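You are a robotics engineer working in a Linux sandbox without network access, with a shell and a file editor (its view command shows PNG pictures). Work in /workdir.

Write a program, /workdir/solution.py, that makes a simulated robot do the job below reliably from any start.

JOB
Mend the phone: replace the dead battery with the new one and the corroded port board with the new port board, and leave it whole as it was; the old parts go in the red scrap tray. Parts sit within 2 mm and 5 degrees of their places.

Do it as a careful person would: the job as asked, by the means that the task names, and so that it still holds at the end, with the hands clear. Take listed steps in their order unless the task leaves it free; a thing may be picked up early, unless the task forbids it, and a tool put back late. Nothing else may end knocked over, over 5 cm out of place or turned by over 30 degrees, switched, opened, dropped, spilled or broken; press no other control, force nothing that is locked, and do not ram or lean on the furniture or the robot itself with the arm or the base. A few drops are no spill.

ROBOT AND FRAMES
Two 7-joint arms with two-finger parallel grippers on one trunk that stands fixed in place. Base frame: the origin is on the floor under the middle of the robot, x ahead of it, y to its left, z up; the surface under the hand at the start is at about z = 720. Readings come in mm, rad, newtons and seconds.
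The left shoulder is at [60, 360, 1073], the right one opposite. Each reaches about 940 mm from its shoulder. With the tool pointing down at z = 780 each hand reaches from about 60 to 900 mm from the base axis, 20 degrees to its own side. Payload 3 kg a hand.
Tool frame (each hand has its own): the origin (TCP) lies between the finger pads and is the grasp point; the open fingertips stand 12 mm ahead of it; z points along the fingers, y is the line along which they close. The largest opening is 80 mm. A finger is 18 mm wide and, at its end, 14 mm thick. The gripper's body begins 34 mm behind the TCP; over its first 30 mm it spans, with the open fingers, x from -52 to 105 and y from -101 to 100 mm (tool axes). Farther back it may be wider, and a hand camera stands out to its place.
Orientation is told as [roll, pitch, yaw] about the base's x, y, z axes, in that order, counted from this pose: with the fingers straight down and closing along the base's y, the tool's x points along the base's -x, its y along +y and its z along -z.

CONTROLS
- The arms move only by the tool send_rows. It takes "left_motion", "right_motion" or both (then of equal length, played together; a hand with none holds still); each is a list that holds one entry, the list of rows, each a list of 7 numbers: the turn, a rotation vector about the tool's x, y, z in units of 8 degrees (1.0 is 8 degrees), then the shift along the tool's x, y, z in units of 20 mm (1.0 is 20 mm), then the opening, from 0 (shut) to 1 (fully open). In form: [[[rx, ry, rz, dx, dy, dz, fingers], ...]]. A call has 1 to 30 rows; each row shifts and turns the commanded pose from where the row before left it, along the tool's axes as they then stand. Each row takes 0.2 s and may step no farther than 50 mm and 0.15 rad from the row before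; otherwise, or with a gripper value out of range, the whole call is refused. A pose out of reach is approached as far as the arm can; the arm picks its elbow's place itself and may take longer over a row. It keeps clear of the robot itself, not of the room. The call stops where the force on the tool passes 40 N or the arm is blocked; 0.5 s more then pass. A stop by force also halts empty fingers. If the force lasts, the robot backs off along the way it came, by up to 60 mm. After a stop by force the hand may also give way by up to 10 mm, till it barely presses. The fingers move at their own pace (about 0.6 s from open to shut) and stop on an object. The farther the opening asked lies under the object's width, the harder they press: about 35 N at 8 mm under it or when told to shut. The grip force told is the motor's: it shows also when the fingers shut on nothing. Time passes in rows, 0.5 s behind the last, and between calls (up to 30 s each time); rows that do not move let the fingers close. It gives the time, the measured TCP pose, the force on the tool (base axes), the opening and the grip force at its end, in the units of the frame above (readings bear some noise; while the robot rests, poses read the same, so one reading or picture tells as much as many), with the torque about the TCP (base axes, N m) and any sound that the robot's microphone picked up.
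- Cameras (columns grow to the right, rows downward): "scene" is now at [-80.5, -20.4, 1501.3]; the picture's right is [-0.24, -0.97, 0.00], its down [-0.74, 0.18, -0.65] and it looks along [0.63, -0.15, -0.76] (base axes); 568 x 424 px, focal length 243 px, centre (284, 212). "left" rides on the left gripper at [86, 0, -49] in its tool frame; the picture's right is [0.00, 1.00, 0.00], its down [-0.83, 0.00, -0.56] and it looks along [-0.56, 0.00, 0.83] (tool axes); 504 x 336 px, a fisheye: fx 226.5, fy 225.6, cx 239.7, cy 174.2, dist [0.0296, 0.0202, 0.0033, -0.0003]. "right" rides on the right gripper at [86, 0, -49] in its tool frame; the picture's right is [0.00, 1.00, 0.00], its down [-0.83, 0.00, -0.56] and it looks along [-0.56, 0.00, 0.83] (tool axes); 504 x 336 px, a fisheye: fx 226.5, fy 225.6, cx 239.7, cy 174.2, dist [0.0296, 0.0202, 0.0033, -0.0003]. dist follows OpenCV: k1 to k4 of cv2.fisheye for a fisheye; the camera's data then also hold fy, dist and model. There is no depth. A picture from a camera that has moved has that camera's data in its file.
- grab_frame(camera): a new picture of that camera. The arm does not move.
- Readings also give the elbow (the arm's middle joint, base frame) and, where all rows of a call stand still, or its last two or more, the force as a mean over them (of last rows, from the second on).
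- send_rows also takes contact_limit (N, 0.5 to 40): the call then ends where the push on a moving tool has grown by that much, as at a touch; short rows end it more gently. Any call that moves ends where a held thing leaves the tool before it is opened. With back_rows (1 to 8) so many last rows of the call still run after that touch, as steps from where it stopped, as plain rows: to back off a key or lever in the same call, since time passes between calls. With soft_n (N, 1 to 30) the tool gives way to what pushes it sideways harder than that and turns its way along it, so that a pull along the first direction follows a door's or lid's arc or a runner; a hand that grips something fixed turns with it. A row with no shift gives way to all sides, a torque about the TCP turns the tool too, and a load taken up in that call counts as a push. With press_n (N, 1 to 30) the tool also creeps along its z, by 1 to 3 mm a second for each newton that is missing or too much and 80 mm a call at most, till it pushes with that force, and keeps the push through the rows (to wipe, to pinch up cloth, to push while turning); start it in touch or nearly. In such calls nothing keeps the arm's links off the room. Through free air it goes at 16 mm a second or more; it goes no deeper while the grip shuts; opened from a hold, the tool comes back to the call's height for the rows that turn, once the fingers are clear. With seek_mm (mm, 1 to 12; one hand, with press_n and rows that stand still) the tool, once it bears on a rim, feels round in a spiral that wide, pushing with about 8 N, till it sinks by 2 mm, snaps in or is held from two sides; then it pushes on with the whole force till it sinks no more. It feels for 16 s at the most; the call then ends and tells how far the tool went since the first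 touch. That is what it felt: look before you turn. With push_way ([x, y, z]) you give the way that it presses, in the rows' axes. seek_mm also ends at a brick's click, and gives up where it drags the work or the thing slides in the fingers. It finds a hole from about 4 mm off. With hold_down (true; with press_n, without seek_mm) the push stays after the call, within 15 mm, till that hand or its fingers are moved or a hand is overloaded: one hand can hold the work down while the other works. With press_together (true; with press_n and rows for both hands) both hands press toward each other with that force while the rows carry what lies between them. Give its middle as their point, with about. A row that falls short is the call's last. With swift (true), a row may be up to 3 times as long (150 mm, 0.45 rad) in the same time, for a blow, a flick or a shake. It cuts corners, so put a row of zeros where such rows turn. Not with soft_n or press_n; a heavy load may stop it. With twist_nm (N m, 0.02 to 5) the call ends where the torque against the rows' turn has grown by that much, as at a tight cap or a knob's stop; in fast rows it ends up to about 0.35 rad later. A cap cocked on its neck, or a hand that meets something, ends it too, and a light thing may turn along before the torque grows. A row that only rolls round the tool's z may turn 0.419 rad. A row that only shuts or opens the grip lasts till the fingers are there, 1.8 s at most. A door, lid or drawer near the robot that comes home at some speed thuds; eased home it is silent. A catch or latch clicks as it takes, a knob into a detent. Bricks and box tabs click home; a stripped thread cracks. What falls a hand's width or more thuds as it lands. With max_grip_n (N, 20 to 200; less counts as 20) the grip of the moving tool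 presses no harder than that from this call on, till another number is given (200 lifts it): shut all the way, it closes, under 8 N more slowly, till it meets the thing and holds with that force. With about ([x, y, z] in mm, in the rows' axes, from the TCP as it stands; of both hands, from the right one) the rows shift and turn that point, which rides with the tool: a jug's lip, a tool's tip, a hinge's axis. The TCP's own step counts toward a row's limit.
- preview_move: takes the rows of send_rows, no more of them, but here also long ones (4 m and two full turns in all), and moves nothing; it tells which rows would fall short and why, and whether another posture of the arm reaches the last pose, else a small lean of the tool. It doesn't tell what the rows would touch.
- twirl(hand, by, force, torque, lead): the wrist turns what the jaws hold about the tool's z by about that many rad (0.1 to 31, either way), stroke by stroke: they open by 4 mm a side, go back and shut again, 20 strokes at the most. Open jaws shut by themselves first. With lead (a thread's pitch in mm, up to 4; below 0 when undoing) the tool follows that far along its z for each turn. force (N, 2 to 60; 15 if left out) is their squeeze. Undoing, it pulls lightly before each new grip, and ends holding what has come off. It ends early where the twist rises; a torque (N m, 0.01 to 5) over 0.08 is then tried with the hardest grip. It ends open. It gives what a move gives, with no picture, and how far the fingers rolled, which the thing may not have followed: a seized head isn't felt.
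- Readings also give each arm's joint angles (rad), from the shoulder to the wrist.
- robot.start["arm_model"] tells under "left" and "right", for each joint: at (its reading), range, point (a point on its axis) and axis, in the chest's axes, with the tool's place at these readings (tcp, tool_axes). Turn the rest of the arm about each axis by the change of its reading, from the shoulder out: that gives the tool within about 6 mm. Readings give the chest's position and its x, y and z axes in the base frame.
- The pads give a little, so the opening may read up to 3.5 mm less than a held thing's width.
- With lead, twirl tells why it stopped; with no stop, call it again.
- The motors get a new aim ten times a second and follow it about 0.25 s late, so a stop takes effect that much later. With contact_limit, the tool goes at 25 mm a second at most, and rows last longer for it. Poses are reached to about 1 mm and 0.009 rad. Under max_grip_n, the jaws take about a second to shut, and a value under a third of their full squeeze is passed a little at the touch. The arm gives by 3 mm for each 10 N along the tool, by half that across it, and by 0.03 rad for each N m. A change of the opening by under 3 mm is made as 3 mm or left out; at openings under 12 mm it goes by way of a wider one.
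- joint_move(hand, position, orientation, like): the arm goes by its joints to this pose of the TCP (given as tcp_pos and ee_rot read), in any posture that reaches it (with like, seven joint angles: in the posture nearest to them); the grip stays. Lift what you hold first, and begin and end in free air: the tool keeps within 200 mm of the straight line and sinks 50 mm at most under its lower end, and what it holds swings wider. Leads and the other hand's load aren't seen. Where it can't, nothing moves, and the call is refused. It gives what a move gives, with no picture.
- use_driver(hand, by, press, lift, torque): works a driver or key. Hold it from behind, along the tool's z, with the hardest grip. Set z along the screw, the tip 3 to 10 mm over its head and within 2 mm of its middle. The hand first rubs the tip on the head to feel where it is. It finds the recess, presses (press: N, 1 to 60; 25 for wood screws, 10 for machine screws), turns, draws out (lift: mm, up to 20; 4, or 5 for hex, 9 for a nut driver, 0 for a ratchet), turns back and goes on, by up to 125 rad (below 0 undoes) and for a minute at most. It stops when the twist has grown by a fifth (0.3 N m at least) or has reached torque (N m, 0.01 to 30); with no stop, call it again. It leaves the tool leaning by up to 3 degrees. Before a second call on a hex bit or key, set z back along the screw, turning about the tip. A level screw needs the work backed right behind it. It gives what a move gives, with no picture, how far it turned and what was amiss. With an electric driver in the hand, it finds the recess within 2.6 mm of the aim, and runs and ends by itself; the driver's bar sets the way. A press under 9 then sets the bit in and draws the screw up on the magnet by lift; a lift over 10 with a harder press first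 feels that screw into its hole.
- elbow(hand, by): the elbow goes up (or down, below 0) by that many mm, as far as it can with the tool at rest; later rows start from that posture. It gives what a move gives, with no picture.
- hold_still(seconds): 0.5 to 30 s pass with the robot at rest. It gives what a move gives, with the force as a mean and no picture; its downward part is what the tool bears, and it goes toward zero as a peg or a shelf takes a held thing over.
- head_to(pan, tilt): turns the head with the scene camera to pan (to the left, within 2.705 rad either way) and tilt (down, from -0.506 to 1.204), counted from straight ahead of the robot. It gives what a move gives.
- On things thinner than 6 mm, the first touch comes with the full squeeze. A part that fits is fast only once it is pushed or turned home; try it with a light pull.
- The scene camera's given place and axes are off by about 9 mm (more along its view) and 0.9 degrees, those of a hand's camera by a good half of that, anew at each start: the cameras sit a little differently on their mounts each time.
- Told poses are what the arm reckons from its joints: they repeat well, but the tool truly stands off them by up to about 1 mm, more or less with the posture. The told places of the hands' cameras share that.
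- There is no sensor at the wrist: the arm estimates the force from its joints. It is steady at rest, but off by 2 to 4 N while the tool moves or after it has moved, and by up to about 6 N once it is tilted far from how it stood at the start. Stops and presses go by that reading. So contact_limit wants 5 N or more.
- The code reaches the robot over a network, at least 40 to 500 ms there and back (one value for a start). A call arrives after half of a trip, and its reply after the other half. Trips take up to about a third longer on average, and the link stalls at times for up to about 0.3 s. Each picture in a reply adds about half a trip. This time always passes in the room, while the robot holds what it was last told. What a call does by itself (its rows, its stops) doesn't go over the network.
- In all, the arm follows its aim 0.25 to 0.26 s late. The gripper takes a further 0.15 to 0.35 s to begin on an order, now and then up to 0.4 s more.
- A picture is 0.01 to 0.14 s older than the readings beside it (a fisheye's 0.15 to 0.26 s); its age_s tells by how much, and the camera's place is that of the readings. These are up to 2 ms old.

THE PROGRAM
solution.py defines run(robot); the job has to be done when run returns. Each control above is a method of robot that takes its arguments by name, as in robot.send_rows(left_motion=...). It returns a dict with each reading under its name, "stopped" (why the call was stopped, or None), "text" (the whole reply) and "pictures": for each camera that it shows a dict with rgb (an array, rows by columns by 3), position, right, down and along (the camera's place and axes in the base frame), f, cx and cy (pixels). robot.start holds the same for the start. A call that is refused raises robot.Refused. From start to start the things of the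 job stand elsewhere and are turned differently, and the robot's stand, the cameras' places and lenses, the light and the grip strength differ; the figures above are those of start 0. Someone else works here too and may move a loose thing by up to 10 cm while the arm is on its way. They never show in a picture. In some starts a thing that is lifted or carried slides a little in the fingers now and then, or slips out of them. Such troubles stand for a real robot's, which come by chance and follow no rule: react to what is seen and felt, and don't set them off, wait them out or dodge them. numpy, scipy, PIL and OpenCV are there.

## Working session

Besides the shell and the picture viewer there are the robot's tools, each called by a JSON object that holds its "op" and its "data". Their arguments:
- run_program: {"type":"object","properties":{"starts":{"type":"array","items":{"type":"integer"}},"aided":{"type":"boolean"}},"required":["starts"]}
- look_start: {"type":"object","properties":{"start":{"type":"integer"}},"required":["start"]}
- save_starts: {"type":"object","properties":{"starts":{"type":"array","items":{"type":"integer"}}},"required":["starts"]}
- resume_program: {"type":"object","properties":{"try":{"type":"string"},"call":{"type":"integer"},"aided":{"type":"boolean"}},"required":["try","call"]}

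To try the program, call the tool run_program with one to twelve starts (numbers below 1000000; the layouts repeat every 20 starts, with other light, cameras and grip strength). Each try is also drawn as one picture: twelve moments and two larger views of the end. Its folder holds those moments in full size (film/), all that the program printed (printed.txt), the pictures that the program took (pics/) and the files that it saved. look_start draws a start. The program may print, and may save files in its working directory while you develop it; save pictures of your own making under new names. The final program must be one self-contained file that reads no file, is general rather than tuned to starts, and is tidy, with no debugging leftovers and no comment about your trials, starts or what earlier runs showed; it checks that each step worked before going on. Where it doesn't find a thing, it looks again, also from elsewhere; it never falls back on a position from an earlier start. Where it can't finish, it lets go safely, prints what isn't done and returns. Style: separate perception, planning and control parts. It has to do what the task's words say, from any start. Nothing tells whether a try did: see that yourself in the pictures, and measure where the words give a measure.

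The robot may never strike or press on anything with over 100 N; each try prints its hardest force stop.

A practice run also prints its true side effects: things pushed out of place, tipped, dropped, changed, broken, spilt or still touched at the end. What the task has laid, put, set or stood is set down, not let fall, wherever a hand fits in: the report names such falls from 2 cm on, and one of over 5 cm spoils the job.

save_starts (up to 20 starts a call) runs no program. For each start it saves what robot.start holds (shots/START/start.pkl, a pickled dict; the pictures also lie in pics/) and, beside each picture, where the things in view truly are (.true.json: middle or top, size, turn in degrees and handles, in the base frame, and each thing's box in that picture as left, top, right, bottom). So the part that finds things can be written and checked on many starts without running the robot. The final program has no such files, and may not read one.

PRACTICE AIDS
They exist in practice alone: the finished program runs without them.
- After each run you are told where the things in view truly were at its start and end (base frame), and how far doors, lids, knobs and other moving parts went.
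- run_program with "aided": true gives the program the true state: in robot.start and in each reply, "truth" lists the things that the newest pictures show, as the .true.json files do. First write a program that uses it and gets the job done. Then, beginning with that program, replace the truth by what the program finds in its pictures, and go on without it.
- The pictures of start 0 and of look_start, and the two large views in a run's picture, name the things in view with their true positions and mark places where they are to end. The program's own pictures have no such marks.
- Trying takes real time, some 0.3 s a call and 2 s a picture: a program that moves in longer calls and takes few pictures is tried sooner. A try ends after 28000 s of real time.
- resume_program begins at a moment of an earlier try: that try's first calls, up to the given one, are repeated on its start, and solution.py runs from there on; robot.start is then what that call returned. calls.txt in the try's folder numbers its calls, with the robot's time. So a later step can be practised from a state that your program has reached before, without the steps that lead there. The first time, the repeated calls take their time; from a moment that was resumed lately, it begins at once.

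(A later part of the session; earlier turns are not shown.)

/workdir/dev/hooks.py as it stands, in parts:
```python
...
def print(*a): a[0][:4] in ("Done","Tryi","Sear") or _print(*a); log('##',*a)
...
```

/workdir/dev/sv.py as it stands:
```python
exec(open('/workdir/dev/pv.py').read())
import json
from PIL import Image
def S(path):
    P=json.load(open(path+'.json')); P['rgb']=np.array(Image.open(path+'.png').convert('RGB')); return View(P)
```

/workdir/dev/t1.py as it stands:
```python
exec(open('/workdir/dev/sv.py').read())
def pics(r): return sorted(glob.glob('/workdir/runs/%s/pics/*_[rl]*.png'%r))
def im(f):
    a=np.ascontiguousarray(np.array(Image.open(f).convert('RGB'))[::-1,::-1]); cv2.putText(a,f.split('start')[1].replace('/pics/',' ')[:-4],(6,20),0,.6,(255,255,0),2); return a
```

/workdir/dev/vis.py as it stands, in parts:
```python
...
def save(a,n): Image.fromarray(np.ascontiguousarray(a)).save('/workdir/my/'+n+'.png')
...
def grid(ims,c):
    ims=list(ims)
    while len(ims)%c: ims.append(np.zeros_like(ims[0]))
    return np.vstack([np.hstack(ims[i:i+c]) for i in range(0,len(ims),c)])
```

```bash
cd /workdir; cat src/f_job.py
```

```text
# ======================================================================================
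# The job
# ======================================================================================

STEPS = [
    ("take off the back cover", COVER, ASIDE),
    ("take out the coil plate", COIL, ASIDE),
    ("take out the loudspeaker", SPEAKER, ASIDE),
    ("put the dead battery in the scrap tray", DEAD_BATTERY, SCRAP),
    ("put the corroded port board in the scrap tray", OLD_BOARD, SCRAP),
    ("fit the new port board", NEW_BOARD, SEAT),
    ("fit the new battery", NEW_BATTERY, SEAT),
    ("refit the loudspeaker", SPEAKER, SEAT),
    ("refit the coil plate", COIL, SEAT),
    ("refit the back cover", COVER, SEAT),
    ("see that the dead battery is still in the tray", DEAD_BATTERY, SCRAP),
    ("see that the corroded port board is still in the tray", OLD_BOARD, SCRAP),
]
ATTEMPTS = 12
BACKED_OFF = pose(z=-40)
HEAD_POSES = [(0, 0.85), (-0.35, 0.85), (0.35, 0.85), (0, 0.6), (0, 1.1)]


class Repair:
    """Works with one arm at a time, while the other waits at rest."""

    def __init__(self, robot):
        self.robot = robot
        self.arm, self.idle = Arm(robot, "right"), Arm(robot, "left")
        self.bench = None
        self.misses = []        # poses of the tool in which the present part was tried in vain
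        self.lost = {TRAY}      # holders to be looked for closely before the next move
        self.fresh = set()      # holders that were, just before the present move

    def persist(self, action, *arguments):
        """Repeat an action, recovering from its mishaps, till it tells that it is through."""
        for _ in range(ATTEMPTS):
            try:
                self.recover()
                if action(*arguments):
                    return
            except Mishap as mishap:
                print(f"Trying again: {mishap}.")
        raise Failed(f"{ATTEMPTS} attempts were not enough")

    # ---- Getting ready

    def prepare(self):
        for arm in (self.arm, self.idle):
            arm.move(at_height(arm.aim, arm.reach.hover[2, 3]))
            arm.swing_to(arm.reach.rest)
        self.bench = self.survey()
        tray = self.bench.places[TRAY] @ ACROSS
        if self.idle.reach.slack(tray) > self.arm.reach.slack(tray):
            self.arm, self.idle = self.idle, self.arm
        self.arm.swing_to(self.arm.reach.hover)
        self.calibrate()
        return True

    def survey(self):
        for pan, tilt in HEAD_POSES:
            self.robot.head_to(pan=pan, tilt=tilt)
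            try:
                return Bench(View(self.robot.grab_frame(camera="scene")["pictures"]["scene"]))
            except Failed as trouble:
                print(f"Looking again: {trouble}.")
        raise Failed("the phone, the scrap tray and the new parts were not all found")

    def find_phone(self, model):
        """The phone's rough place, as a camera that is not yet calibrated can tell it."""
        guess, size = self.bench.places[PHONE], (WIDE_VIEW, WIDE_VIEW, PHONE.height)
        for tools in stereo_stances(self.arm.reach, guess, size, self.obstacles())[:4]:
            sighting = detect(self.look_from(tools), model, guess, STRAY, freedoms=FREE)
            if sighting.score > SURE:
                return levelled(sighting.pose)
        raise Mishap(f"the {self.arm.side} camera does not find the phone")

    def calibrate(self):
        """Find how the camera sits on the hand, then feel for the height of the clamp's base."""
        arm, bench = self.arm, self.bench
        if arm.calibrated:
            return
        model = CLOSED_PHONE if SEAT.reached(bench, bench.face(COVER)) else bench.looks_of(PHONE)
        phone = self.find_phone(model)
        if not self.idle.calibrated:
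            # The whole map still shares the error of the head's camera.
            bench.shift((phone - bench.places[PHONE])[:2, 3])
        bench.note(PHONE, at_height(phone, TABLE))
        # How high the phone seems to stand tells, roughly, how far up the hand the camera sits.
        arm.mount = raised(arm.mount, phone[2, 3] - TABLE)
        tools = circling_stances(arm.reach, bench.places[PHONE], PHONE.length, self.obstacles())
        views = self.look_from(sorted(tools, key=arm.reach.twist))
        if len(views) < 2:
            raise Failed(f"the {arm.side} camera does not get over the phone")
        mount, sighting = fit_mount(views, model, bench.places[PHONE], arm.mount)
        if sighting.score < SURE:
            raise Mishap(f"the {arm.side} camera's pictures of the phone do not agree")
        arm.mount = mount
        bench.note(PHONE, sighting.pose)
        bench.track(views)
        astride, arm.aim_opening = plan_probe(bench), WIDEST
        self.travel(astride)
        if not arm.descend(astride, beyond=10) or arm.tool[2, 3] > astride[2, 3] + 5:
            raise Mishap("the base of the phone's clamp was not felt")
        arm.set_height(astride[2, 3])
        arm.calibrated = True

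    def change_arms(self):
        self.withdraw()
        self.arm, self.idle = self.idle, self.arm
        self.arm.swing_to(self.arm.reach.hover)
        self.calibrate()

    # ---- Getting about

    def obstacles(self):
        return self.bench.solids(without=self.arm.grip and self.arm.grip.part) if self.bench else []

    def way_to(self, tool):
        return route(self.arm.reach, self.arm.aim, tool, self.arm.solids(), self.obstacles())

    def travel(self, tool):
        """Go to above a pose of the tool."""
        step = SKIM_STEP if self.arm.grip else FREE_STEP
        self.arm.move(*self.way_to(raised(tool, STANDOFF)), step=step)

    def withdraw(self):
        self.travel(self.arm.reach.hover)
        self.arm.swing_to(self.arm.reach.rest)
        return True

    # ---- Looking

    def look_from(self, tools):
        views = []
        for tool in tools:
            self.arm.move(*self.way_to(tool), tool)
            views.append(self.arm.look())
        return views

    def locate(self, thing):
        """Measure where a thing is, searching for it if it is not where it was; true if found.

        A poor sighting counts only at the thing's last place or if another one bears it out.
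        """
        thing = self.bench.face(thing)
        last, doubtful = self.bench.places[thing], []
        for choice, (face, guess) in enumerate(self.guesses(thing)):
            seen = self.inspect(face, guess, choice % 4)
            if (seen.score > CLEAR
                    or seen.score > SURE and any(alike(seen.pose, other) for other in doubtful)
                    or seen.score > LIKELY and face is thing and alike(seen.pose, last)):
                self.bench.note(face, seen.pose)
                return True
            if seen.score > SURE:
                doubtful.append(seen.pose)
        return False

    def guesses(self, thing):
        """Models and poses to check: the thing's last place, then what looks like it from
        higher up and from all sides, then what looks like it turned over."""
        last = self.bench.places[thing]
        yield thing, last
        print(f"Searching for the {thing.name}.")
        for offset in [(0, 0), (-STRAY, 0), (STRAY, 0), (0, -STRAY), (0, STRAY)]:
            area, views = pose(*offset) @ levelled(last), []
            for tool in circling_stances(self.arm.reach, area, WIDE_VIEW, self.obstacles()):
                views += self.look_from([tool])
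                sighting = self.bench.spot(views[-1:], thing, area)
                if sighting.score > LIKELY:
                    yield thing, sighting.pose
            if thing.reverse and views:
                sighting = self.bench.spot_in_any(views, thing.reverse, area)
                if sighting.score > SURE:
                    yield thing.reverse, sighting.pose

    def inspect(self, thing, guess, choice):
        """A sighting from close by; choice picks the side from which to look."""
        for _ in range(3):
            mine, other = (arm.reach.slack(levelled(guess) @ ACROSS)
                           for arm in (self.arm, self.idle))
            if mine < min(0, other):
                self.change_arms()
            pairs = stereo_stances(self.arm.reach, guess, thing.size, self.obstacles())
            if not pairs:
                return Sighting(guess, 0)
            sighting = self.bench.spot(self.look_from(pairs[choice % len(pairs)]), thing, guess)
            if sighting.score < LIKELY or apart(sighting.pose, guess) < 0.4 * thing.radius:
                break
            guess = sighting.pose
        return sighting

    def look_round(self, part):
        """Measure what lies round a part; it may have been in the way or have been pushed."""
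        place = self.bench.places[part]
        for thing in self.bench.surroundings(part):
            self.locate(thing)
        self.bench.note(part, place)

    # ---- Moving a part

    def advance(self, part, goal):
        """Make a part's next move; true instead if it is seen at its goal and sits fast there."""
        self.calibrate()
        if self.misses and self.locate(part):
            self.look_round(self.bench.face(part))
        for thing in (*self.lost, part):
            if not self.locate(thing):
                raise Failed(f"the {thing.name} is nowhere to be seen")
        self.fresh, self.lost = self.lost, set()
        part = self.bench.face(part)
        if part.upturned and goal is SEAT:
            goal = HANDOVER
        if goal.reached(self.bench, part) and (goal is not SEAT or self.fasten(part)):
            self.misses = []
            return True
        reaches = self.arm.reach, self.idle.reach
        plan = (plan_transfer(self.bench, reaches, part, goal, self.misses)
                or plan_drag(self.bench, reaches, part))
        if plan.reach is self.idle.reach:
            self.change_arms()
        elif isinstance(plan, Drag):
            self.drag(part, plan.start, plan.shift)
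        elif plan.goal is HANDOVER:
            self.pick(plan.grip)
            self.turn_over()
        else:
            self.pick(plan.grip)
            self.put(plan.goal, plan.spot)
        return False

    def drag(self, part, start, shift):
        self.misses.append(start)
        self.arm.aim_opening = 0
        self.travel(start)
        if not self.arm.descend(start, beyond=5):
            raise Mishap(f"the fingertips did not feel the {part.name}")
        self.arm.slide(shift)
        self.bench.note(part, shift @ self.bench.places[part])

    def pick(self, grip):
        arm, target = self.arm, self.bench.places[grip.part] @ grip.hold
        self.misses.append(target)
        arm.aim_opening = grip.opening
        self.travel(target)
        arm.descend(target, beyond=grip.deeper, within=(grip.opening - grip.width) / 6)
        if arm.tool[2, 3] > target[2, 3] + 2.2:
            raise Mishap(f"the fingers did not get down round the {grip.part.name}")
        arm.close()
        # Closing centres and squares the part; along the pads it stays where it lay.
        along, _, deep = transform(inverse(target), arm.tool[:3, 3])
        arm.grip = replace(grip, hold=grip.hold @ pose(along, 0, deep), opening=grip.width + 8)
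        arm.check_grip()
        arm.move(raised(arm.aim, 9), step=4)
        arm.check_grip()
        arm.heard = ""

    def turn_over(self):
        """Pass the held part to the other hand, which sets it down the other way up."""
        giver, taker = self.arm, self.idle
        grip, giving, taking = plan_handover(self.bench, giver.reach, taker.reach, giver.grip)
        self.travel(giver.reach.hover)
        try:
            giver.move(giving, step=CARRY_STEP)
            taker.swing_to(taker.reach.hover)
            taker.aim_opening = grip.opening
            taker.move(taking @ BACKED_OFF)
            taker.move(taking, step=4)
            taker.close()
            taker.grip = grip
            if taker.holds():
                self.arm, self.idle = taker, giver
                self.bench.note(grip.part, self.bench.places[giver.grip.part])
            self.idle.open_to(WIDEST)
            self.idle.move(self.idle.aim @ BACKED_OFF, self.idle.reach.hover)
        finally:
            self.idle.swing_to(self.idle.reach.rest)
            self.arm.move(self.arm.reach.hover, step=CARRY_STEP)
        self.put(ASIDE, self.free_spot(ASIDE))
        if self.arm is taker:
            self.change_arms()

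    def put(self, goal, spot):
        """Set the held part down at spot or, if that will not do, elsewhere at its goal."""
        blocked = []
        for _ in range(4):
            self.travel(spot @ self.arm.grip.hold)
            seen = self.check_spot(goal.holder, spot) if goal.holder else spot
            if apart(seen, spot) < 5:
                if self.lower(goal, seen):
                    self.misses = []
                    return
                blocked.append(seen)
            spot = self.free_spot(goal, blocked)
        raise Mishap(f"the {self.arm.grip.part.name} would not go down in its place")

    def free_spot(self, goal, blocked=()):
        for spot in goal.spots(self.bench, self.arm.reach, self.arm.grip):
            if all(apart(spot, other) > 25 for other in blocked):
                return spot
        raise Mishap(f"there is no room to put the {self.arm.grip.part.name} down")

    def check_spot(self, holder, spot):
        """Look at the holder under the held part; gives where spot on it now lies."""
        before = self.bench.places[holder]
        if holder in self.bench.track([self.arm.look()]) and holder not in self.fresh:
            self.lost.add(holder)
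            raise Mishap(f"the {holder.name} is not where it was")
        return self.bench.places[holder] @ inverse(before) @ spot

    def lower(self, goal, spot):
        """Lower the held part on spot and let go; false if it does not come to rest there."""
        arm, target = self.arm, spot @ self.arm.grip.hold
        arm.check_grip()
        touched = arm.descend(target, beyond=6, within=0.5 if goal is SEAT else 1.5)
        arm.check_grip()
        # In the tray it may come down on a corner and give way too softly to be felt.
        borne = touched or goal is SCRAP
        # It may have slid down between the pads, by its own height at the most.
        if not borne or arm.tool[2, 3] > target[2, 3] + arm.grip.part.height + 1:
            return False
        self.release(ease=0 if goal is SEAT else 2.5)
        return True

    def release(self, ease=0.0):
        """Open the fingers, rising by ease so that they drag nothing along."""
        arm, grip = self.arm, self.arm.grip
        self.bench.note(grip.part, self.bench.rested(grip.part, arm.tool @ inverse(grip.hold)))
        arm.open_to(max(grip.opening, arm.opening + 8), ease)

    def fasten(self, part):
        """Push a seated part home if it has a catch; true if it then sits fast."""
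        arm = self.arm
        if not part.catch or "snap" in arm.heard:
            return True
        top = self.bench.seat(part) @ pose(z=part.height) @ ACROSS
        arm.aim_opening = 20
        self.travel(top)
        if arm.descend(top, beyond=7) and arm.tool[2, 3] < top[2, 3] + 3.5:
            arm.push_till_snap()
        return self.locate(part) and "snap" in arm.heard and SEAT.reached(self.bench, part)

    def recover(self):
        """After a mishap, set down what the hand still holds and free the arm."""
        if self.arm.holds():
            try:
                self.put(ASIDE, self.free_spot(ASIDE))
            except Mishap:
                if self.arm.holds():
                    self.arm.creep(self.arm.tool[2, 3] - TABLE - FINGERTIP, step=2)
        if self.arm.grip:
            self.release()
        if self.arm.stuck:
            self.arm.swing_to(self.arm.reach.hover)


def run(robot):
    repair, left = Repair(robot), list(STEPS)
    try:
        repair.persist(repair.prepare)
        while left:
            words, part, goal = left[0]
            repair.persist(repair.advance, part, goal)
            print(f"Done: {words}.")
            left.pop(0)
    except Failed as trouble:
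        print(f"Stopped: {trouble}.")
        print(f"Not done: {'; '.join(words for words, _, _ in left)}.")
    try:
        repair.persist(repair.withdraw)
    except Failed as trouble:
        print(f"Not done: draw the hand back; {trouble}.")
```

```bash
cd /workdir; cat src/d_plan.py
```

```text
# ======================================================================================
# Planning
# ======================================================================================

WIDEST, FINGERTIP = 80.0, 12.0
FINGER_SECTIONS = [(18, 14, -3, FINGERTIP), (22, 27, -34, -3)]
PALM = [box(92, 204, -130, -34, x=-6), box(80, 60, -90, -34, x=70)]     # with the camera
CARRY_HEIGHTS = TABLE + np.array([50, 58, 60, 62, 66, 72, 85, 120, 180, 260, 340])
LOOK_HEIGHT = TABLE + 62        # the least one of the tool; the fingertips just clear the phone
FINGERS_DOWN = np.diag([-1.0, 1, -1, 1])
# The tool with its fingertips at the origin, closing along x, its camera toward y.
ACROSS = np.array([[0, 1, 0, 0], [1, 0, 0, 0], [0, 0, -1, FINGERTIP], [0, 0, 0, 1]])
TABLETOP = box(4000, 4000, 0, TABLE - 1)
QUARTERS = (0, 2, 1, 3)         # quarter turns, the lengthwise ones first
HEADINGS = np.radians(range(0, 360, 15))
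LEANS = (0, 0.3, -0.3, 0.43, -0.43, 0.55, -0.55)
WIDE_VIEW = 240.0               # the extent of table that a searching look takes in
OVERLAP = 4.0                   # in the air, the fingers reach this much farther round a part
PULLS = (0, 35, 70, 105)        # toward the shoulder, to look at what is nearly out of reach


def finger_solids(opening, shut=None):
    """The fingers in the tool's frame, with the room that they sweep to the width shut."""
    inner = (opening if shut is None else shut) / 2
    solids = []
    for side, (width, thickness, back, front) in product((1, -1), FINGER_SECTIONS):
        outer = opening / 2 + thickness
        solids.append(box(width, outer - inner, back, front, y=side * (inner + outer) / 2))
    return solids


def hand_solids(opening, shut=None):
    return PALM + finger_solids(opening, shut)


def leant(lean):
    """ACROSS, tipped about the line of closing so that it stands on the fingertips' edge."""
    return motion((0, 0, 9 * abs(lean)), (lean, 0, 0)) @ ACROSS


class Reach:
    """What one arm can reach, reckoned from its lengths and the range of its last joint."""

    def __init__(self, start, side):
        model = start["arm_model"][side]
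        points, axes = np.array(model["point"]), np.array(model["axis"])
        hand = model["tcp"] - points[4]
        self.shoulder = start["chest position"] + points[0] @ np.array(start["chest axes"])
        self.upper_arm, self.forearm = np.linalg.norm(points[[3, 4]] - points[[0, 3]], axis=1)
        self.behind, self.beside = abs(hand @ axes[-1]), np.linalg.norm(np.cross(hand, axes[-1]))
        self.sense = -np.sign(axes[-1] @ model["tool_axes"][2])
        self.limits = model["range"][-1]
        self.middle = 0.0       # yaw less bearing at which the last joint is in mid-range
        inward = -np.sign(self.shoulder[1])
        self.rest = motion(self.shoulder + [330, 0, 40]) @ FINGERS_DOWN
        # Between rest and hover the upper arm passes the vertical, where straight moves make
        # the shoulder spin; that stretch is for joint moves.
        self.hover = pose(250, 200 * inward, -60) @ self.rest
        # The tool holds a part out to the other hand, with its camera turned half up.
        self.offer = (motion(self.hover[:3, 3] * [1, 0, 1], (inward * np.pi / 2, 0, 0))
                      @ FINGERS_DOWN @ pose(z=-FINGERTIP, yaw=inward * np.pi / 4))

    def bearing(self, tool):
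        return np.arctan2(*(tool[:2, 3] - self.shoulder[:2])[::-1])

    def note_wrist(self, tool, angle):
        self.middle = (yaw_of(tool) - self.bearing(tool)
                       - self.sense * (angle - np.mean(self.limits)))

    def twist(self, tool):
        return wrapped(yaw_of(tool) - self.bearing(tool) - self.middle)

    def wrist(self, tool):
        """The wrist's distance from the shoulder, and the angle between that line and the tool."""
        x, y, z = transform(inverse(tool), self.shoulder)
        out, down = np.hypot(x, y) - self.beside, -z - self.behind
        return np.hypot(out, down), np.arctan2(out, down)

    def slack(self, tool):
        """How much farther the arm could stretch."""
        return 0.98 * (self.upper_arm + self.forearm) - self.wrist(tool)[0]

    def covers(self, tool):
        """Whether the arm gets there without folding up or bending its wrist over backward."""
        span, angle = self.wrist(tool)
        if self.slack(tool) < 0 or span < 0.56 * self.forearm:
            return False
        bend = angle - np.arccos((self.forearm ** 2 + span ** 2 - self.upper_arm ** 2)
                                 / (2 * self.forearm * span))
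        return bend > -0.05 and abs(self.twist(tool)) < np.ptp(self.limits) / 2 - 0.3

    def leaning(self, frame, angle):
        """The frame tipped about its origin so that its top comes toward the shoulder."""
        bearing = self.bearing(frame)
        turn = angle * np.array([np.sin(bearing), -np.cos(bearing), 0])
        return motion(frame[:3, 3], turn) @ motion(-frame[:3, 3]) @ frame

    def path(self, start, end, step, eased=False):
        """Poses on the straight way to end, turning the way round that the wrist allows."""
        spin = self.twist(end) - self.twist(start) + self.bearing(end) - self.bearing(start)
        lean = turn_of(inverse(start) @ pose(yaw=-spin) @ end)
        shift = end[:3, 3] - start[:3, 3]
        rows = max(np.linalg.norm(shift) / step, (abs(spin) + np.linalg.norm(lean)) / 0.14)
        shares = np.linspace(0, 1, int(rows * (np.pi / 2 if eased else 1)) + 2)[1:]
        waypoints = []
        for share in (1 - np.cos(np.pi * shares)) / 2 if eased else shares:
            waypoints.append(pose(yaw=share * spin) @ start @ motion(turn=share * lean))
            waypoints[-1][:3, 3] = start[:3, 3] + share * shift
        return waypoints


def fits(reach, tool, solids, obstacles):
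    return reach.covers(tool) and not collide(placed(solids, tool), obstacles)


def route(reach, start, end, solids, obstacles):
    """The corners of the lowest clear way up from start and over to above end."""
    solids = [solid.grown(3) for solid in solids]
    for height in CARRY_HEIGHTS:
        corners = [at_height(tool, max(tool[2, 3], height)) for tool in (start, end)]
        if not any(collide(placed(solids, tool), obstacles) for tool in reach.path(*corners, 10)):
            break
    return corners


def stance(place, extent):
    """A tool pose whose camera looks steeply down on a thing of this extent along its y."""
    camera_height = max(106, 0.8 * extent + 20)
    tool = levelled(place) @ pose(y=0.42 * extent - 70, z=camera_height - 61) @ ACROSS
    return at_height(tool, max(tool[2, 3], LOOK_HEIGHT))


def in_sight(tool, points):
    """Whether points lie well inside the picture of the hand's camera."""
    rays = unit(transform(inverse(tool @ NOMINAL_MOUNT), points))
    return np.all((rays[:, 2] > np.cos(FISHEYE_RIM)) & (np.abs(rays[:, 1]) < 0.62))


def footprint(size):
    """Points spread over the underside of a thing."""
    return np.array(list(product(*[np.linspace(-0.5, 0.5, 7)] * 2, [0]))) * size


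def hidden_share(tool, points, obstacles):
    eye = (tool @ NOMINAL_MOUNT)[:3, 3]
    return np.any([solid.hides(points, eye) for solid in obstacles], axis=0).mean()


def stereo_stances(reach, place, size, obstacles):
    """Pairs of tool poses, side by side, from which to look at a place; the best first."""
    solids = [solid.grown(5) for solid in PALM]
    inward, outline = unit(reach.shoulder[:2] - place[:2, 3]), transform(place, footprint(size))
    top, options = outline + (size[2] + 1) * place[:3, 2], []
    for pull, turn in product(PULLS, np.radians([0, 45, -45, 90, -90, 135, -135, 180])):
        extent = np.abs([np.sin(turn), np.cos(turn)]) @ size[:2]
        middle = pose(*pull * inward, pull / 2) @ stance(levelled(place) @ pose(yaw=turn), extent)
        pair = [reach.leaning(middle @ pose(y=side), pull / 200) for side in (-28, 28)]
        if all(fits(reach, tool, solids, obstacles) and in_sight(tool, outline) for tool in pair):
            hidden = sum(hidden_share(tool, top, obstacles) for tool in pair)
            options.append(((pull / 40) ** 2 + abs(turn) + 10 * hidden, pair))
    return [pair for _, pair in sorted(options, key=lambda option: option[0])]


def circling_stances(reach, place, extent, obstacles):
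    """Tool poses from which to look at a place from all sides.

    They stand by turns left and right of it: views that all turn about one axis could not
    tell a turn of the camera on the hand from a turn of the thing.
    """
    solids = [solid.grown(20) for solid in hand_solids(WIDEST)]
    inward = unit(reach.shoulder[:2] - place[:2, 3])
    for sixth in (0, 1, 2, -1, -2, 3):
        tool = stance(levelled(place) @ pose(yaw=sixth * np.pi / 3), extent)
        options = [pose(*pull * inward) @ tool @ pose(y=35 * (-1) ** sixth) for pull in PULLS]
        yield from islice((tool for tool in options if fits(reach, tool, solids, obstacles)), 1)


def plan_probe(bench):
    """A pose in which the open fingers stand on the clamp's base, astride the phone."""
    for along in (-30, 0, 30, -60, 60):
        tool = bench.places[PHONE] @ pose(y=along, z=CLAMP_BASE) @ ACROSS
        if not collide(placed(finger_solids(WIDEST), raised(tool, 1)), bench.solids(berth=3)):
            return tool
    raise Failed("the base of the phone's clamp is covered")


@dataclass
class Grip:
    part: Model
    hold: np.ndarray        # the tool's pose in the part's frame
    width: float            # of the part between the fingers
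    opening: float          # of the fingers before and after
    lean: float
    shift: float            # from the part's middle, as a share of its length
    plain: bool             # upright and across the part, as its seat wants it
    deeper: float           # how much farther down the fingertips feel for what is under them


def grips(part, play=10):
    """All ways to hold a part, the best first; the open fingers have this much play round it."""
    lowest = 1.8 if part.catch else 0.9
    lifts = np.linspace(lowest, part.height - 1.6, 3)
    shifts = (0, -0.22, 0.22, -0.44, 0.44)
    for lean, quarters, lift, shift in product(LEANS, QUARTERS, lifts, shifts):
        width, length = np.roll(part.size[:2], quarters)
        # A leaning fingertip is lowest at one edge, which may lie past the part's end.
        past = abs(shift * length - 9 * np.sign(lean)) - length / 2
        if width + play <= WIDEST and lift + past * abs(lean) <= lifts[-1]:
            hold = pose(yaw=quarters * np.pi / 2) @ pose(0, shift * length, lift) @ leant(lean)
            plain = not (lean or quarters % 2) and abs(shift) < 0.3
            yield Grip(part, hold, width, width + play, lean, shift, plain, lift - lowest)


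def can_hold(reach, grip, place, obstacles):
    solids = hand_solids(grip.opening, grip.width)
    return fits(reach, place @ grip.hold, solids, [TABLETOP, *obstacles])


class Seat:
    """The goal of a part's own place in the phone."""
    holder = PHONE

    def reached(self, bench, part, within=1.4):
        seat, place = bench.seat(part), bench.places[part]
        return (apart(seat, place) < within and turned(seat, place) < within / 20
                and abs(seat[2, 3] - place[2, 3]) < within + 0.8)

    def spots(self, bench, reach, grip):
        seat = bench.seat(grip.part)
        if grip.plain and can_hold(reach, grip, raised(seat, 4), bench.solids(without=grip.part)):
            yield seat


class Scrap:
    """The goal of lying in the scrap tray."""
    holder = TRAY

    def reached(self, bench, part):
        inside = box(TRAY.width - 2, TRAY.length - 2, 1, TRAY.height).carried(bench.places[TRAY])
        return inside.holds(transform(bench.places[part], footprint(part.size))).all()

    def spots(self, bench, reach, grip):
        obstacles = bench.solids(without=grip.part, berth=4)
        offsets = sorted(product(range(-48, 49, 8), repeat=2),
                         key=lambda offset: np.hypot(offset[0] / 3, abs(offset[1]) - 30))
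        floors, leans = (TRAY_FLOOR, TRAY_FLOOR + DEAD_BATTERY.height), (0, 0.15, 0.3, 0.43, 0.55)
        for floor, lean, quarters, offset in product(floors, leans, QUARTERS, offsets):
            flat = bench.places[TRAY] @ pose(*offset, floor, quarters * np.pi / 2)
            spot = reach.leaning(flat, lean)
            if not reach.covers(spot @ grip.hold):
                continue
            load = placed(grip.part.solids + placed(hand_solids(grip.opening), grip.hold), spot)
            spot = raised(spot, flat[2, 3] - min(solid.bottom for solid in load))
            if (can_hold(reach, grip, raised(spot, 0.5), obstacles)
                    and not collide(placed(grip.part.solids, raised(flat, 0.5)), obstacles)):
                yield spot


class Aside:
    """The goal of lying on the bare table, within easy reach and with room for the fingers."""
    holder = None

    def reached(self, bench, part):
        return bench.places[part][2, 3] < TABLE + 2.5

    def spots(self, bench, reach, grip):
        part, phone = grip.part, bench.places[PHONE]
        obstacles = bench.solids(without=part, berth=8)
        room = [box(part.width + 38, part.length + 12, 0, part.height), *placed(PALM, ACROSS)]
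        underside, options = footprint(part.size), []
        for x, y, turn in product(*[range(-300, 301, 12)] * 2, (0, np.pi / 2, -np.pi / 2)):
            spot = phone @ pose(x, y, 0, turn)
            points = transform(spot, underside)
            margin, slack = bench.margin(points), reach.slack(spot @ grip.hold)
            if margin > 15 and slack > 8:
                tightness = (4 * max(70 - margin, 0) + 3 * max(STRAY - slack, 0)
                             + 4 * max(STRAY - bench.before_leaflet(points), 0))
                options.append((np.hypot(x, y) + 120 * abs(turn) + tightness, spot))
        for _, spot in sorted(options, key=lambda option: option[0]):
            if (not collide(placed(room, spot), obstacles)
                    and can_hold(reach, grip, spot, obstacles)):
                yield spot


class Handover:
    """The goal of an upturned part: to be held out to the other hand, which takes its top."""

    def reached(self, bench, part):
        return not part.upturned

    def spots(self, bench, reach, grip):
        if not grip.lean:
            yield reach.offer @ inverse(grip.hold)


SEAT, SCRAP, ASIDE, HANDOVER = Seat(), Scrap(), Aside(), Handover()


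def usable_grips(bench, reach, part):
    """The grips with which an arm can take a part from where it lies, the roomiest first."""
    place = bench.places[part]
    if SEAT.reached(bench, part, within=2):
        for grip in grips(part):
            if grip.plain and can_hold(reach, grip, raised(place, 4), bench.solids(without=part)):
                # Round a part without a catch, the fingertips stand on the ribs of its pocket.
                yield grip if part.catch else replace(grip, opening=grip.width + 3, deeper=5)
        return
    for play, berth in (10, 2), (5, 1.5), (4, 0):
        obstacles = bench.solids(without=part, berth=berth)
        yield from (grip for grip in grips(part, play) if can_hold(reach, grip, place, obstacles))


@dataclass
class Transfer:
    reach: Reach
    grip: Grip
    goal: object
    spot: np.ndarray


def plan_transfer(bench, reaches, part, goal, misses):
    """A part's next move: to its goal or, where no grip serves both ends, aside first.

    misses are the poses of the tool in which the part was tried in vain before.
    """
    for stage, reach in product((goal, ASIDE), reaches):
        for grip in islice(usable_grips(bench, reach, part), 60):
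            if not any(alike(bench.places[part] @ grip.hold, miss) for miss in misses):
                for spot in stage.spots(bench, reach, grip):
                    return Transfer(reach, grip, stage, spot)
    return None


def plan_handover(bench, giver, taker, held):
    """The grip that takes a held part from its far side, and both tools' poses for that."""
    place = inverse(held.hold) @ motion((0, 0, held.part.height), (0, np.pi, 0))
    hand = [solid.grown(3) for solid in hand_solids(held.opening, held.width)]
    back, options = bench.places[PHONE] @ pose(y=400), []
    for grip in grips(held.part.reverse, play=18):
        facing = place @ grip.hold @ pose(z=OVERLAP)
        if grip.lean or collide(placed(hand_solids(grip.opening, grip.width), facing), hand):
            continue
        # Rolling a hand swings its elbow out, so the arm at the back of the bench does not.
        if apart(giver.rest, back) < apart(taker.rest, back):
            giving, taking = giver.offer, giver.offer @ facing
        else:
            giving, taking = taker.offer @ inverse(facing), taker.offer
        turn = turned(giving, giver.hover) + turned(taking, taker.hover)
        options.append(((abs(grip.shift), grip.deeper, turn), grip, giving, taking))
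    for _, grip, giving, taking in sorted(options, key=lambda option: option[0]):
        if next(ASIDE.spots(bench, taker, grip), None) is not None:
            return grip, giving, taking
    raise Mishap(f"the other hand has no room to take the {held.part.name}")


@dataclass
class Drag:
    reach: Reach
    start: np.ndarray       # the tool, with its shut fingertips on the part
    shift: np.ndarray


def presses(part, place):
    """Poses of the tool with its shut fingertips on a part, the best first."""
    offsets = [(0, 0), (0.3, 0), (-0.3, 0), (0, 0.3), (0, -0.3)]
    for lean, offset, heading in product(LEANS, offsets, HEADINGS):
        point = transform(place, np.multiply([*offset, 1], part.size))
        yield pose(*point, yaw_of(place) + heading) @ leant(lean)


def drags(bench, reach, part, wanted, shoved):
    """Slides that take a part to where a wanted grip fits, pushing aside the things shoved."""
    place = bench.places[part]
    obstacles, roomy = (bench.solids(without=part, berth=berth, nor=shoved) for berth in (0, 3))
    body = part.solids[0].grown([-4, -4, -1.5]).carried(place)
    lying = at_height(levelled(place), max(TABLE + 1, body.bottom - 0.5))
    # A part that leans on something slides off it.
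    in_the_way = [solid for solid in obstacles if not solid.meets(body)]
    hand = hand_solids(0)
    starts = [start for start in presses(part, place)
              if fits(reach, start, hand, [TABLETOP, *bench.solids(without=part)])]
    for length, heading in product((30, 50, 70, 90), HEADINGS):
        shift = pose(length * np.cos(heading), length * np.sin(heading))
        way = [pose(*share * shift[:2, 3]) for share in np.linspace(1, 0, length // 5)]
        spot = shift @ lying
        if (bench.margin(transform(spot, footprint(part.size))) > 15
                and not collide(placed(part.solids, spot), roomy)
                and not collide([body.carried(step) for step in way], in_the_way)
                and any(can_hold(reach, grip, spot, roomy) for grip in wanted)):
            yield from (Drag(reach, start, shift) for start in starts
                        if all(fits(reach, step @ start, hand, obstacles) for step in way))


def plan_drag(bench, reaches, part):
    """A short slide that frees a hemmed-in part, if need be by shoving other parts along."""
    every = list(grips(part))
    plain = [grip for grip in every if grip.plain]
    choices = (plain, []), (every, []), (plain, bench.neighbours(part))
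    for (wanted, shoved), reach in product(choices, reaches):
        for drag in drags(bench, reach, part, wanted, shoved):
            return drag
    raise Failed(f"no hand can get at the {part.name}")
```

```bash
cd /workdir/dev; cat > /tmp/a.py <<'E'
exec(open('t1.py').read())
p=pics('049_start702')
for i,f in enumerate(p[:30]): print(i,f[-14:],end='; ')
save(grid([im(f) for f in [p[11],p[12],p[13],p[14],p[15],p[16],p[17],p[18],p[19]]],3),'a')
E
python3 - < /tmp/a.py
```

```text
0 s/000_left.png; 1 /000_right.png; 2 /013_right.png; 3 /016_right.png; 4 /020_right.png; 5 /024_right.png; 6 /027_right.png; 7 /031_right.png; 8 /035_right.png; 9 /046_right.png; 10 /049_right.png; 11 /053_right.png; 12 /056_right.png; 13 /069_right.png; 14 /073_right.png; 15 /077_right.png; 16 /080_right.png; 17 /084_right.png; 18 /087_right.png; 19 /091_right.png; 20 /094_right.png; 21 /098_right.png; 22 /101_right.png; 23 /105_right.png; 24 /108_right.png; 25 /112_right.png; 26 /117_right.png; 27 /120_right.png; 28 /123_right.png; 29 /127_right.png; 
```

View /workdir/my/a.png

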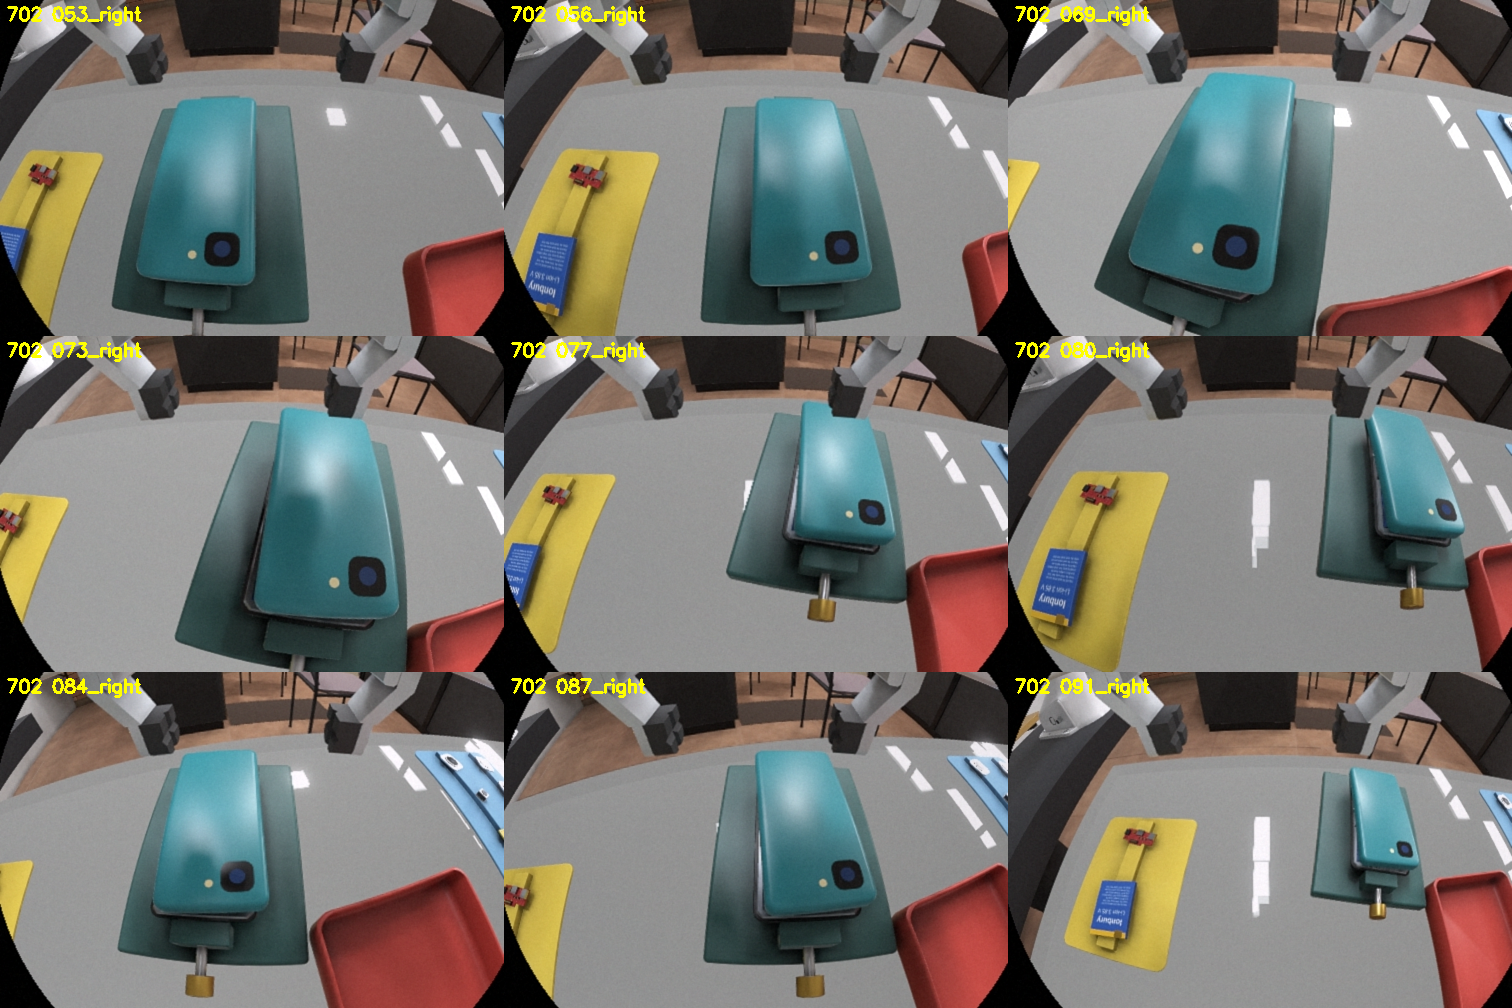

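```bash
cd /workdir; sed -n 1,244p src/b_models.py | grep -v '^\s*$' | sed -n 1,230p
```

```text
# ======================================================================================
# Models. A thing's origin is the middle of its underside; x runs across the phone, y toward
# its camera end. An edge is told by a mix of red, green and blue that is higher inside it.
# ======================================================================================
TABLE = 720.0       # each arm counts its heights so that the table's top lies here
TEAL, BLUE, WARM, RED = (-1, 0.5, 0.5), (-1, 0, 1), (1, 0, -1), (1, -1, 0)
GREEN, YELLOW, LIGHT, DARK = (-1, 1, 0), (0, 1, -1), (0.3, 0.3, 0.3), (-0.3, -0.3, -0.3)
ANY = (0, 0, 0)     # for an edge that may be any step in colour
@dataclass
class Edge:
    points: np.ndarray      # spots along the edge by corners of its cross-section by 3
    normals: np.ndarray
    colour: tuple
    spacing: float
    def silhouette(self, eye):
        """At each spot, the corner of the cross-section that looks outermost from eye."""
        rays = self.points - eye
        spread = np.einsum("nkc,nc->nk", rays, self.normals) / np.maximum(-rays[..., 2], 1)
        return self.points[np.arange(len(rays)), spread.argmax(axis=1)]
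@dataclass(eq=False)
class Model:
    name: str
    size: tuple
    edges: list
    solids: list = None         # the room that it takes up; its bounding box if left out
    berth: float = 0.0          # the hand keeps this much farther off
    seat: np.ndarray = None     # where a part belongs in the phone
    catch: bool = False         # it snaps into its seat
    symmetric: bool = False     # it looks the same after half a turn
    tint: tuple = ANY           # a mix of red, green and blue that is positive on most of it
    blanks: tuple = ()          # patches on it that are each of one shade, the darkest first
    reverse: "Model" = None     # the same part turned over
    upturned: bool = False
    def __post_init__(self):
        self.width, self.length, self.height = self.size
        self.solids = self.solids or [box(self.width, self.length, 0, self.height)]
        self.spots = np.concatenate([edge.points[:, -1] for edge in self.edges])
        self.radius = np.linalg.norm(self.spots[:, :2], axis=1).max()
def edge_through(spots, normals, section, colour, spacing):
    """section is a height, or the (inset, height) corners of the side from the bottom up."""
    corners = [(0, section)] if np.isscalar(section) else section
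    points = [[(*(spot - inset * normal), z) for inset, z in corners]
              for spot, normal in zip(spots, normals)]
    return [Edge(np.array(points), np.pad(normals, ((0, 0), (0, 1))), colour, spacing)]
def line(start, end, section, colour, spacing=2.0):
    """A straight edge with the inside on its left."""
    run = np.subtract(end, start)
    spots = np.linspace(start, end, max(2, round(np.hypot(*run) / spacing) + 1))
    normals = np.tile(unit(run[::-1] * [1, -1]), (len(spots), 1))
    return edge_through(spots, normals, section, colour, spacing)
def rectangle(x0, x1, y0, y1, section, colour, corner=1.0, spacing=1.5, sides="SENW"):
    ends = {"S": ((x0 + corner, y0), (x1 - corner, y0)),
            "E": ((x1, y0 + corner), (x1, y1 - corner)),
            "N": ((x1 - corner, y1), (x0 + corner, y1)),
            "W": ((x0, y1 - corner), (x0, y0 + corner))}
    return [edge for side in sides for edge in line(*ends[side], section, colour, spacing)]
def circle(x, y, radius, z, colour, spacing=2.0):
    angles = np.linspace(0, 2 * np.pi, round(2 * np.pi * radius / spacing), endpoint=False)
    normals = np.column_stack([np.cos(angles), np.sin(angles)])
    return edge_through([x, y] + radius * normals, normals, z, colour, spacing)
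def rounded_corners(x, y, radius, section, colour):
    """The four corners of an outline that spans from -x to x and from -y to y."""
    angles = np.radians([angle for angle in np.arange(0, 360, 22.5) if angle % 90])
    normals = np.column_stack([np.cos(angles), np.sin(angles)])
    spots = np.sign(normals) * [x - radius, y - radius] + radius * normals
    return edge_through(spots, normals, section, colour, 0.4 * radius)
def stripe(start, end, width, z, colour, spacing=2.0):
    side = unit(np.subtract(end, start))[::-1] * [1, -1] * width / 2
    return (line(start + side, end + side, z, colour, spacing)
            + line(end - side, start - side, z, colour, spacing))
def patch(x0, x1, y0, y1, z):
    """A level grid of points."""
    x, y = np.meshgrid(np.linspace(x0, x1, 19), np.linspace(y0, y1, 19))
    return np.dstack([x, y, np.full_like(x, z)])
def inner_patch(part):
    return patch(-0.36, 0.36, -0.36, 0.36, 0.5) * part.size
def cover_edges(z):
    side = [(0, z), (0, z + 6.7), (1.5, z + 8.6)]
    return (rectangle(-29.9, 29.9, -62.9, 62.9, side, TEAL, corner=9, spacing=4)
            + rectangle(-22.7, -5.8, 38.4, 55.2, z + 8.8, DARK, corner=5, spacing=1)
            + circle(0.2, 50.3, 2.1, z + 8.8, WARM, spacing=1.5))
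def bridge_edges(length, plate=4.8):
    """The outline of a black plate at this height, with a leg along either side."""
    return (rectangle(-26.5, 26.5, -length / 2, length / 2, [(0, 0.2), (0, 6.2)], DARK,
                      corner=1.5, spacing=3.5, sides="EW")
            + rectangle(-23, 23, -length / 2, length / 2, [(0, plate), (0, plate + 1.4)], DARK,
                        corner=1.5, spacing=8, sides="NS"))
def board_back_edges(colour):
    """The outline of an upturned port board, with its tab."""
    return (rectangle(-21.8, 21.8, -9.4, 6, 3, colour, spacing=3, sides="SEW")
            + rectangle(-12, 7.6, 6, 9.4, 3, colour, spacing=3, sides="ENW")
            + line((21, 6), (9, 6), 3, colour, 3) + line((-13, 6), (-21, 6), 3, colour, 3))
def leaflet_model():
    """The instruction sheet: white paper with dark panels, leaning back from its foot.
    It stands at the back of the bench, so the hand also keeps out of the room behind it.
    """
    lean = motion(turn=(np.radians(63), 0, 0))
    edges = (rectangle(-210, 210, 2, 220, 0, LIGHT, corner=5, spacing=10, sides="SEW")
             + rectangle(116, 181, 15, 110, 0, DARK, corner=5, spacing=8)
             + rectangle(-203, -104, 10, 112, 0, DARK, corner=5, spacing=10, sides="SE")
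             + rectangle(-100, 203, 147, 245, 0, DARK, corner=5, spacing=10, sides="SE"))
    for edge in edges:
        edge.points = transform(lean, edge.points)
    sheet = box(420, 300, -150, 0, y=150).carried(lean)
    wall = box(1400, 200, 0, 800, y=335)
    return Model("leaflet", (420, 135, 265), edges, [sheet, wall], berth=15)
CLAMP_EDGES = (rectangle(-60, 60, -84.9, 84.9, [(0, 4), (0, 14), (1, 15.3)], DARK, 5, 4)
               + rectangle(-7, 7, 93, 105, [(2, 22), (0, 27), (2, 32)], YELLOW, 2, sides="EW"))
CLAMP_SOLIDS = [box(120, 170, 0, 15.3), box(34, 152, 15, 33), box(18, 32, 16, 36, y=89),
                box(62, 128, 28, 35.5), box(50, 86, 35, 37.1, y=-17), box(50, 30, 35, 37, y=41),
                box(14, 14, 35, 41, x=-14, y=47)]
MAIN_BOARD_EDGES = (rectangle(-25.2, 25.2, 26.2, 56.5, 36.7, BLUE, spacing=2, sides="EW")
                    + rectangle(-3.2, 23, 31, 48, 39.5, WARM, spacing=2, sides="SW")
                    + rectangle(-19.3, -9, 28, 31.3, 38, WARM, corner=1.2, spacing=2))
PHONE = Model("phone", (120, 170, 44), CLAMP_EDGES + MAIN_BOARD_EDGES, CLAMP_SOLIDS)
CLOSED_PHONE = Model("phone", (120, 170, 44), CLAMP_EDGES + cover_edges(35), CLAMP_SOLIDS)
CLAMP_BASE = CLAMP_SOLIDS[0].top
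TRAY_FLOOR, TRAY_SIDE = 4.0, [(5, 0), (1, 3.7), (0.6, 28.3)]
TRAY = Model(
    "scrap tray", (130, 150, 28),
    rectangle(-65, 65, -75, 75, TRAY_SIDE, RED, corner=14, spacing=6)
    + rounded_corners(65, 75, 12.3, TRAY_SIDE, RED),
    [box(130, 150, 0, TRAY_FLOOR), box(4, 150, 0, 28, x=-63), box(4, 150, 0, 28, x=63),
     box(130, 4, 0, 28, y=-73), box(130, 4, 0, 28, y=73)], symmetric=True)
MAT = Model(
    "mat of new parts", (130, 170, 10),
    rectangle(-64.9, 64.9, -84.7, 84.7, [(0, 0), (0, 3)], YELLOW, corner=12, spacing=6),
    [box(130, 170, 0, 3), box(22, 150, 0, 10)], symmetric=True)
LEAFLET = leaflet_model()
HOLDERS = (PHONE, TRAY, MAT)
COVER = Model("back cover", (60, 126, 8.8), cover_edges(0), seat=pose(0, 0, 35), catch=True)
COIL = Model(
    "coil plate", (53, 44, 6.2),
    bridge_edges(44) + circle(0, 0, 19.2, 6.3, WARM) + circle(0, 0, 7.5, 6.3, BLUE),
    seat=pose(0, -6, 35.5), catch=True, symmetric=True)
SPEAKER = Model(
    "loudspeaker", (53, 19, 6.2),
    bridge_edges(19) + rectangle(-4.1, 20.2, -6.65, 6.65, 6.3, LIGHT, corner=2.5, spacing=0.9),
    seat=pose(0, -49, 35.5), catch=True,
    blanks=(patch(-24, -6, -7.5, 7.5, 6.2), patch(-2, 18, -4.5, 4.5, 6.3)))
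CELL_SIDE = [(0, 0), (0, 5)]
NEW_BATTERY = Model(
    "new battery", (44, 58, 4.6),
    rectangle(-21.8, 21.8, -28.8, 24, CELL_SIDE, BLUE, spacing=2, sides="SEW")
    + line((21, 23.9), (-7, 23.9), 5, BLUE) + line((-10, 22.3), (-17, 22.3), 5, BLUE, 1)
    + rectangle(-21.8, 21.8, 24, 29.1, CELL_SIDE, RED, spacing=2, sides="ENW")
    + stripe((-14.7, 12), (-14.7, 16.5), 1.5, 5, LIGHT, 1)
    + stripe((-2.2, 12), (-2.2, 16.5), 1.4, 5, LIGHT, 1),
    seat=COIL.seat, tint=(-1.3, 0, 1))
DEAD_BATTERY = Model(
    "dead battery", (44, 58, 4.6),
    line((-7, 23.9), (21, 23.9), 5, YELLOW)
    + rectangle(-21.8, 21.8, 24, 29.1, CELL_SIDE, YELLOW, spacing=2, sides="ENW")
    + stripe((-15, 0), (15, -25), 2.2, 5, RED) + stripe((15, 0), (-15, -25), 2.2, 5, RED),
    seat=COIL.seat, tint=(1.3, 0, -1))
BOARD_SIDE, SOCKET_SIDE, CHIP_SIDE = [(0, 0.3), (0, 1.4)], [(0, 2.4), (0, 3.3)], [(0, 1.4), (0, 3)]
NEW_BOARD = Model(
    "new port board", (44, 19, 3.3),
    line((21, 6.3), (13.5, 6.3), BOARD_SIDE, RED, 1.5)
    + line((-9.5, 6.3), (-21, 6.3), BOARD_SIDE, RED, 1.5)
    + line((-13, -9.15), (-6.5, -9.15), BOARD_SIDE, RED, 1.5)
    + line((5.5, -9.15), (14, -9.15), BOARD_SIDE, RED, 1.5)
    + rectangle(-22, 21.8, 1, 6.3, BOARD_SIDE, RED, spacing=1, sides="EW")
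    + rectangle(-21.8, -14.2, -8.4, 0, SOCKET_SIDE, GREEN, sides="EN")
    + rectangle(-4.9, 4.2, -9.5, -1.9, SOCKET_SIDE, GREEN, sides="ENW")
    + rectangle(14.8, 21.5, -6.4, 0.7, CHIP_SIDE, GREEN, sides="NW")
    + circle(9.2, -5.1, 2, 2.3, YELLOW, 1.5),
    seat=SPEAKER.seat, tint=(1, -1.25, 0))
OLD_BOARD = Model(
    "corroded port board", (44, 19, 3.3),
    rectangle(-21.8, -14.2, -8.4, 0, SOCKET_SIDE, GREEN)
    + rectangle(-4.9, 4.2, -9.5, -1.9, SOCKET_SIDE, GREEN, sides="S")
    + rectangle(14.8, 21.5, -6.4, 0.7, CHIP_SIDE, DARK, sides="SNW")
    + rectangle(-3.3, 9.3, 5.3, 9.3, [(0, 1.4), (0, 2.4)], DARK, sides="SW")
    + rectangle(-2.5, 8, 6.2, 7.9, 2.5, WARM, sides="NS")
    + circle(9.2, -5.1, 2, 2.3, WARM, 1.5) + circle(-8.4, -2.1, 1.9, 1.6, LIGHT, 1.5)
    + line((-1.5, 4), (-3.3, -1), 1.6, GREEN, 1) + line((14, 1.5), (10.5, 4.6), 1.6, GREEN, 1),
    seat=SPEAKER.seat, tint=(-1, 1.25, 0))
def add_underside(part, edges, blank=False, **looks):
    """Tell how a part looks that has fallen on its back."""
    part.reverse = replace(part, edges=edges, blanks=(inner_patch(part),) if blank else (),
                           reverse=part, upturned=True, **looks)
CELL_BACK = (-21.7, 21.7, -28.7, 28.7, [(0, 0), (0, 4.3)])
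add_underside(COVER, rectangle(-29.9, 29.9, -62.9, 62.9, [(0, 2), (0, 8.8)], TEAL, 9, 4))
add_underside(COIL, bridge_edges(44, plate=0), blank=True)
add_underside(SPEAKER, bridge_edges(19, plate=0), blank=True)
add_underside(NEW_BATTERY, rectangle(*CELL_BACK, BLUE, spacing=2), blank=True, symmetric=True)
add_underside(DEAD_BATTERY, rectangle(*CELL_BACK, ANY, spacing=2), blank=True, symmetric=True)
add_underside(NEW_BOARD, board_back_edges(RED))
add_underside(OLD_BOARD, board_back_edges(YELLOW) + stripe((3.1, 4.8), (3.1, 8), 4.2, 3, LIGHT, 1)
              + circle(-1.9, 7.9, 1, 3, LIGHT, 1) + circle(-17.9, -7.5, 1.5, 3, LIGHT, 1)
              + circle(8.4, -2.1, 1.9, 3, LIGHT, 1) + line((-19, 1), (-18.5, -2.5), 3, LIGHT, 1)
              + rectangle(13, 17.5, -5, 1.8, 3, LIGHT, spacing=1))
@cache
def markings(part):
    """A part's top without its outline."""
    inside = box(part.width - 4, part.length - 4, 0, 20)
    return replace(part, edges=[edge for edge in part.edges if inside.holds(edge.points).any()])
```

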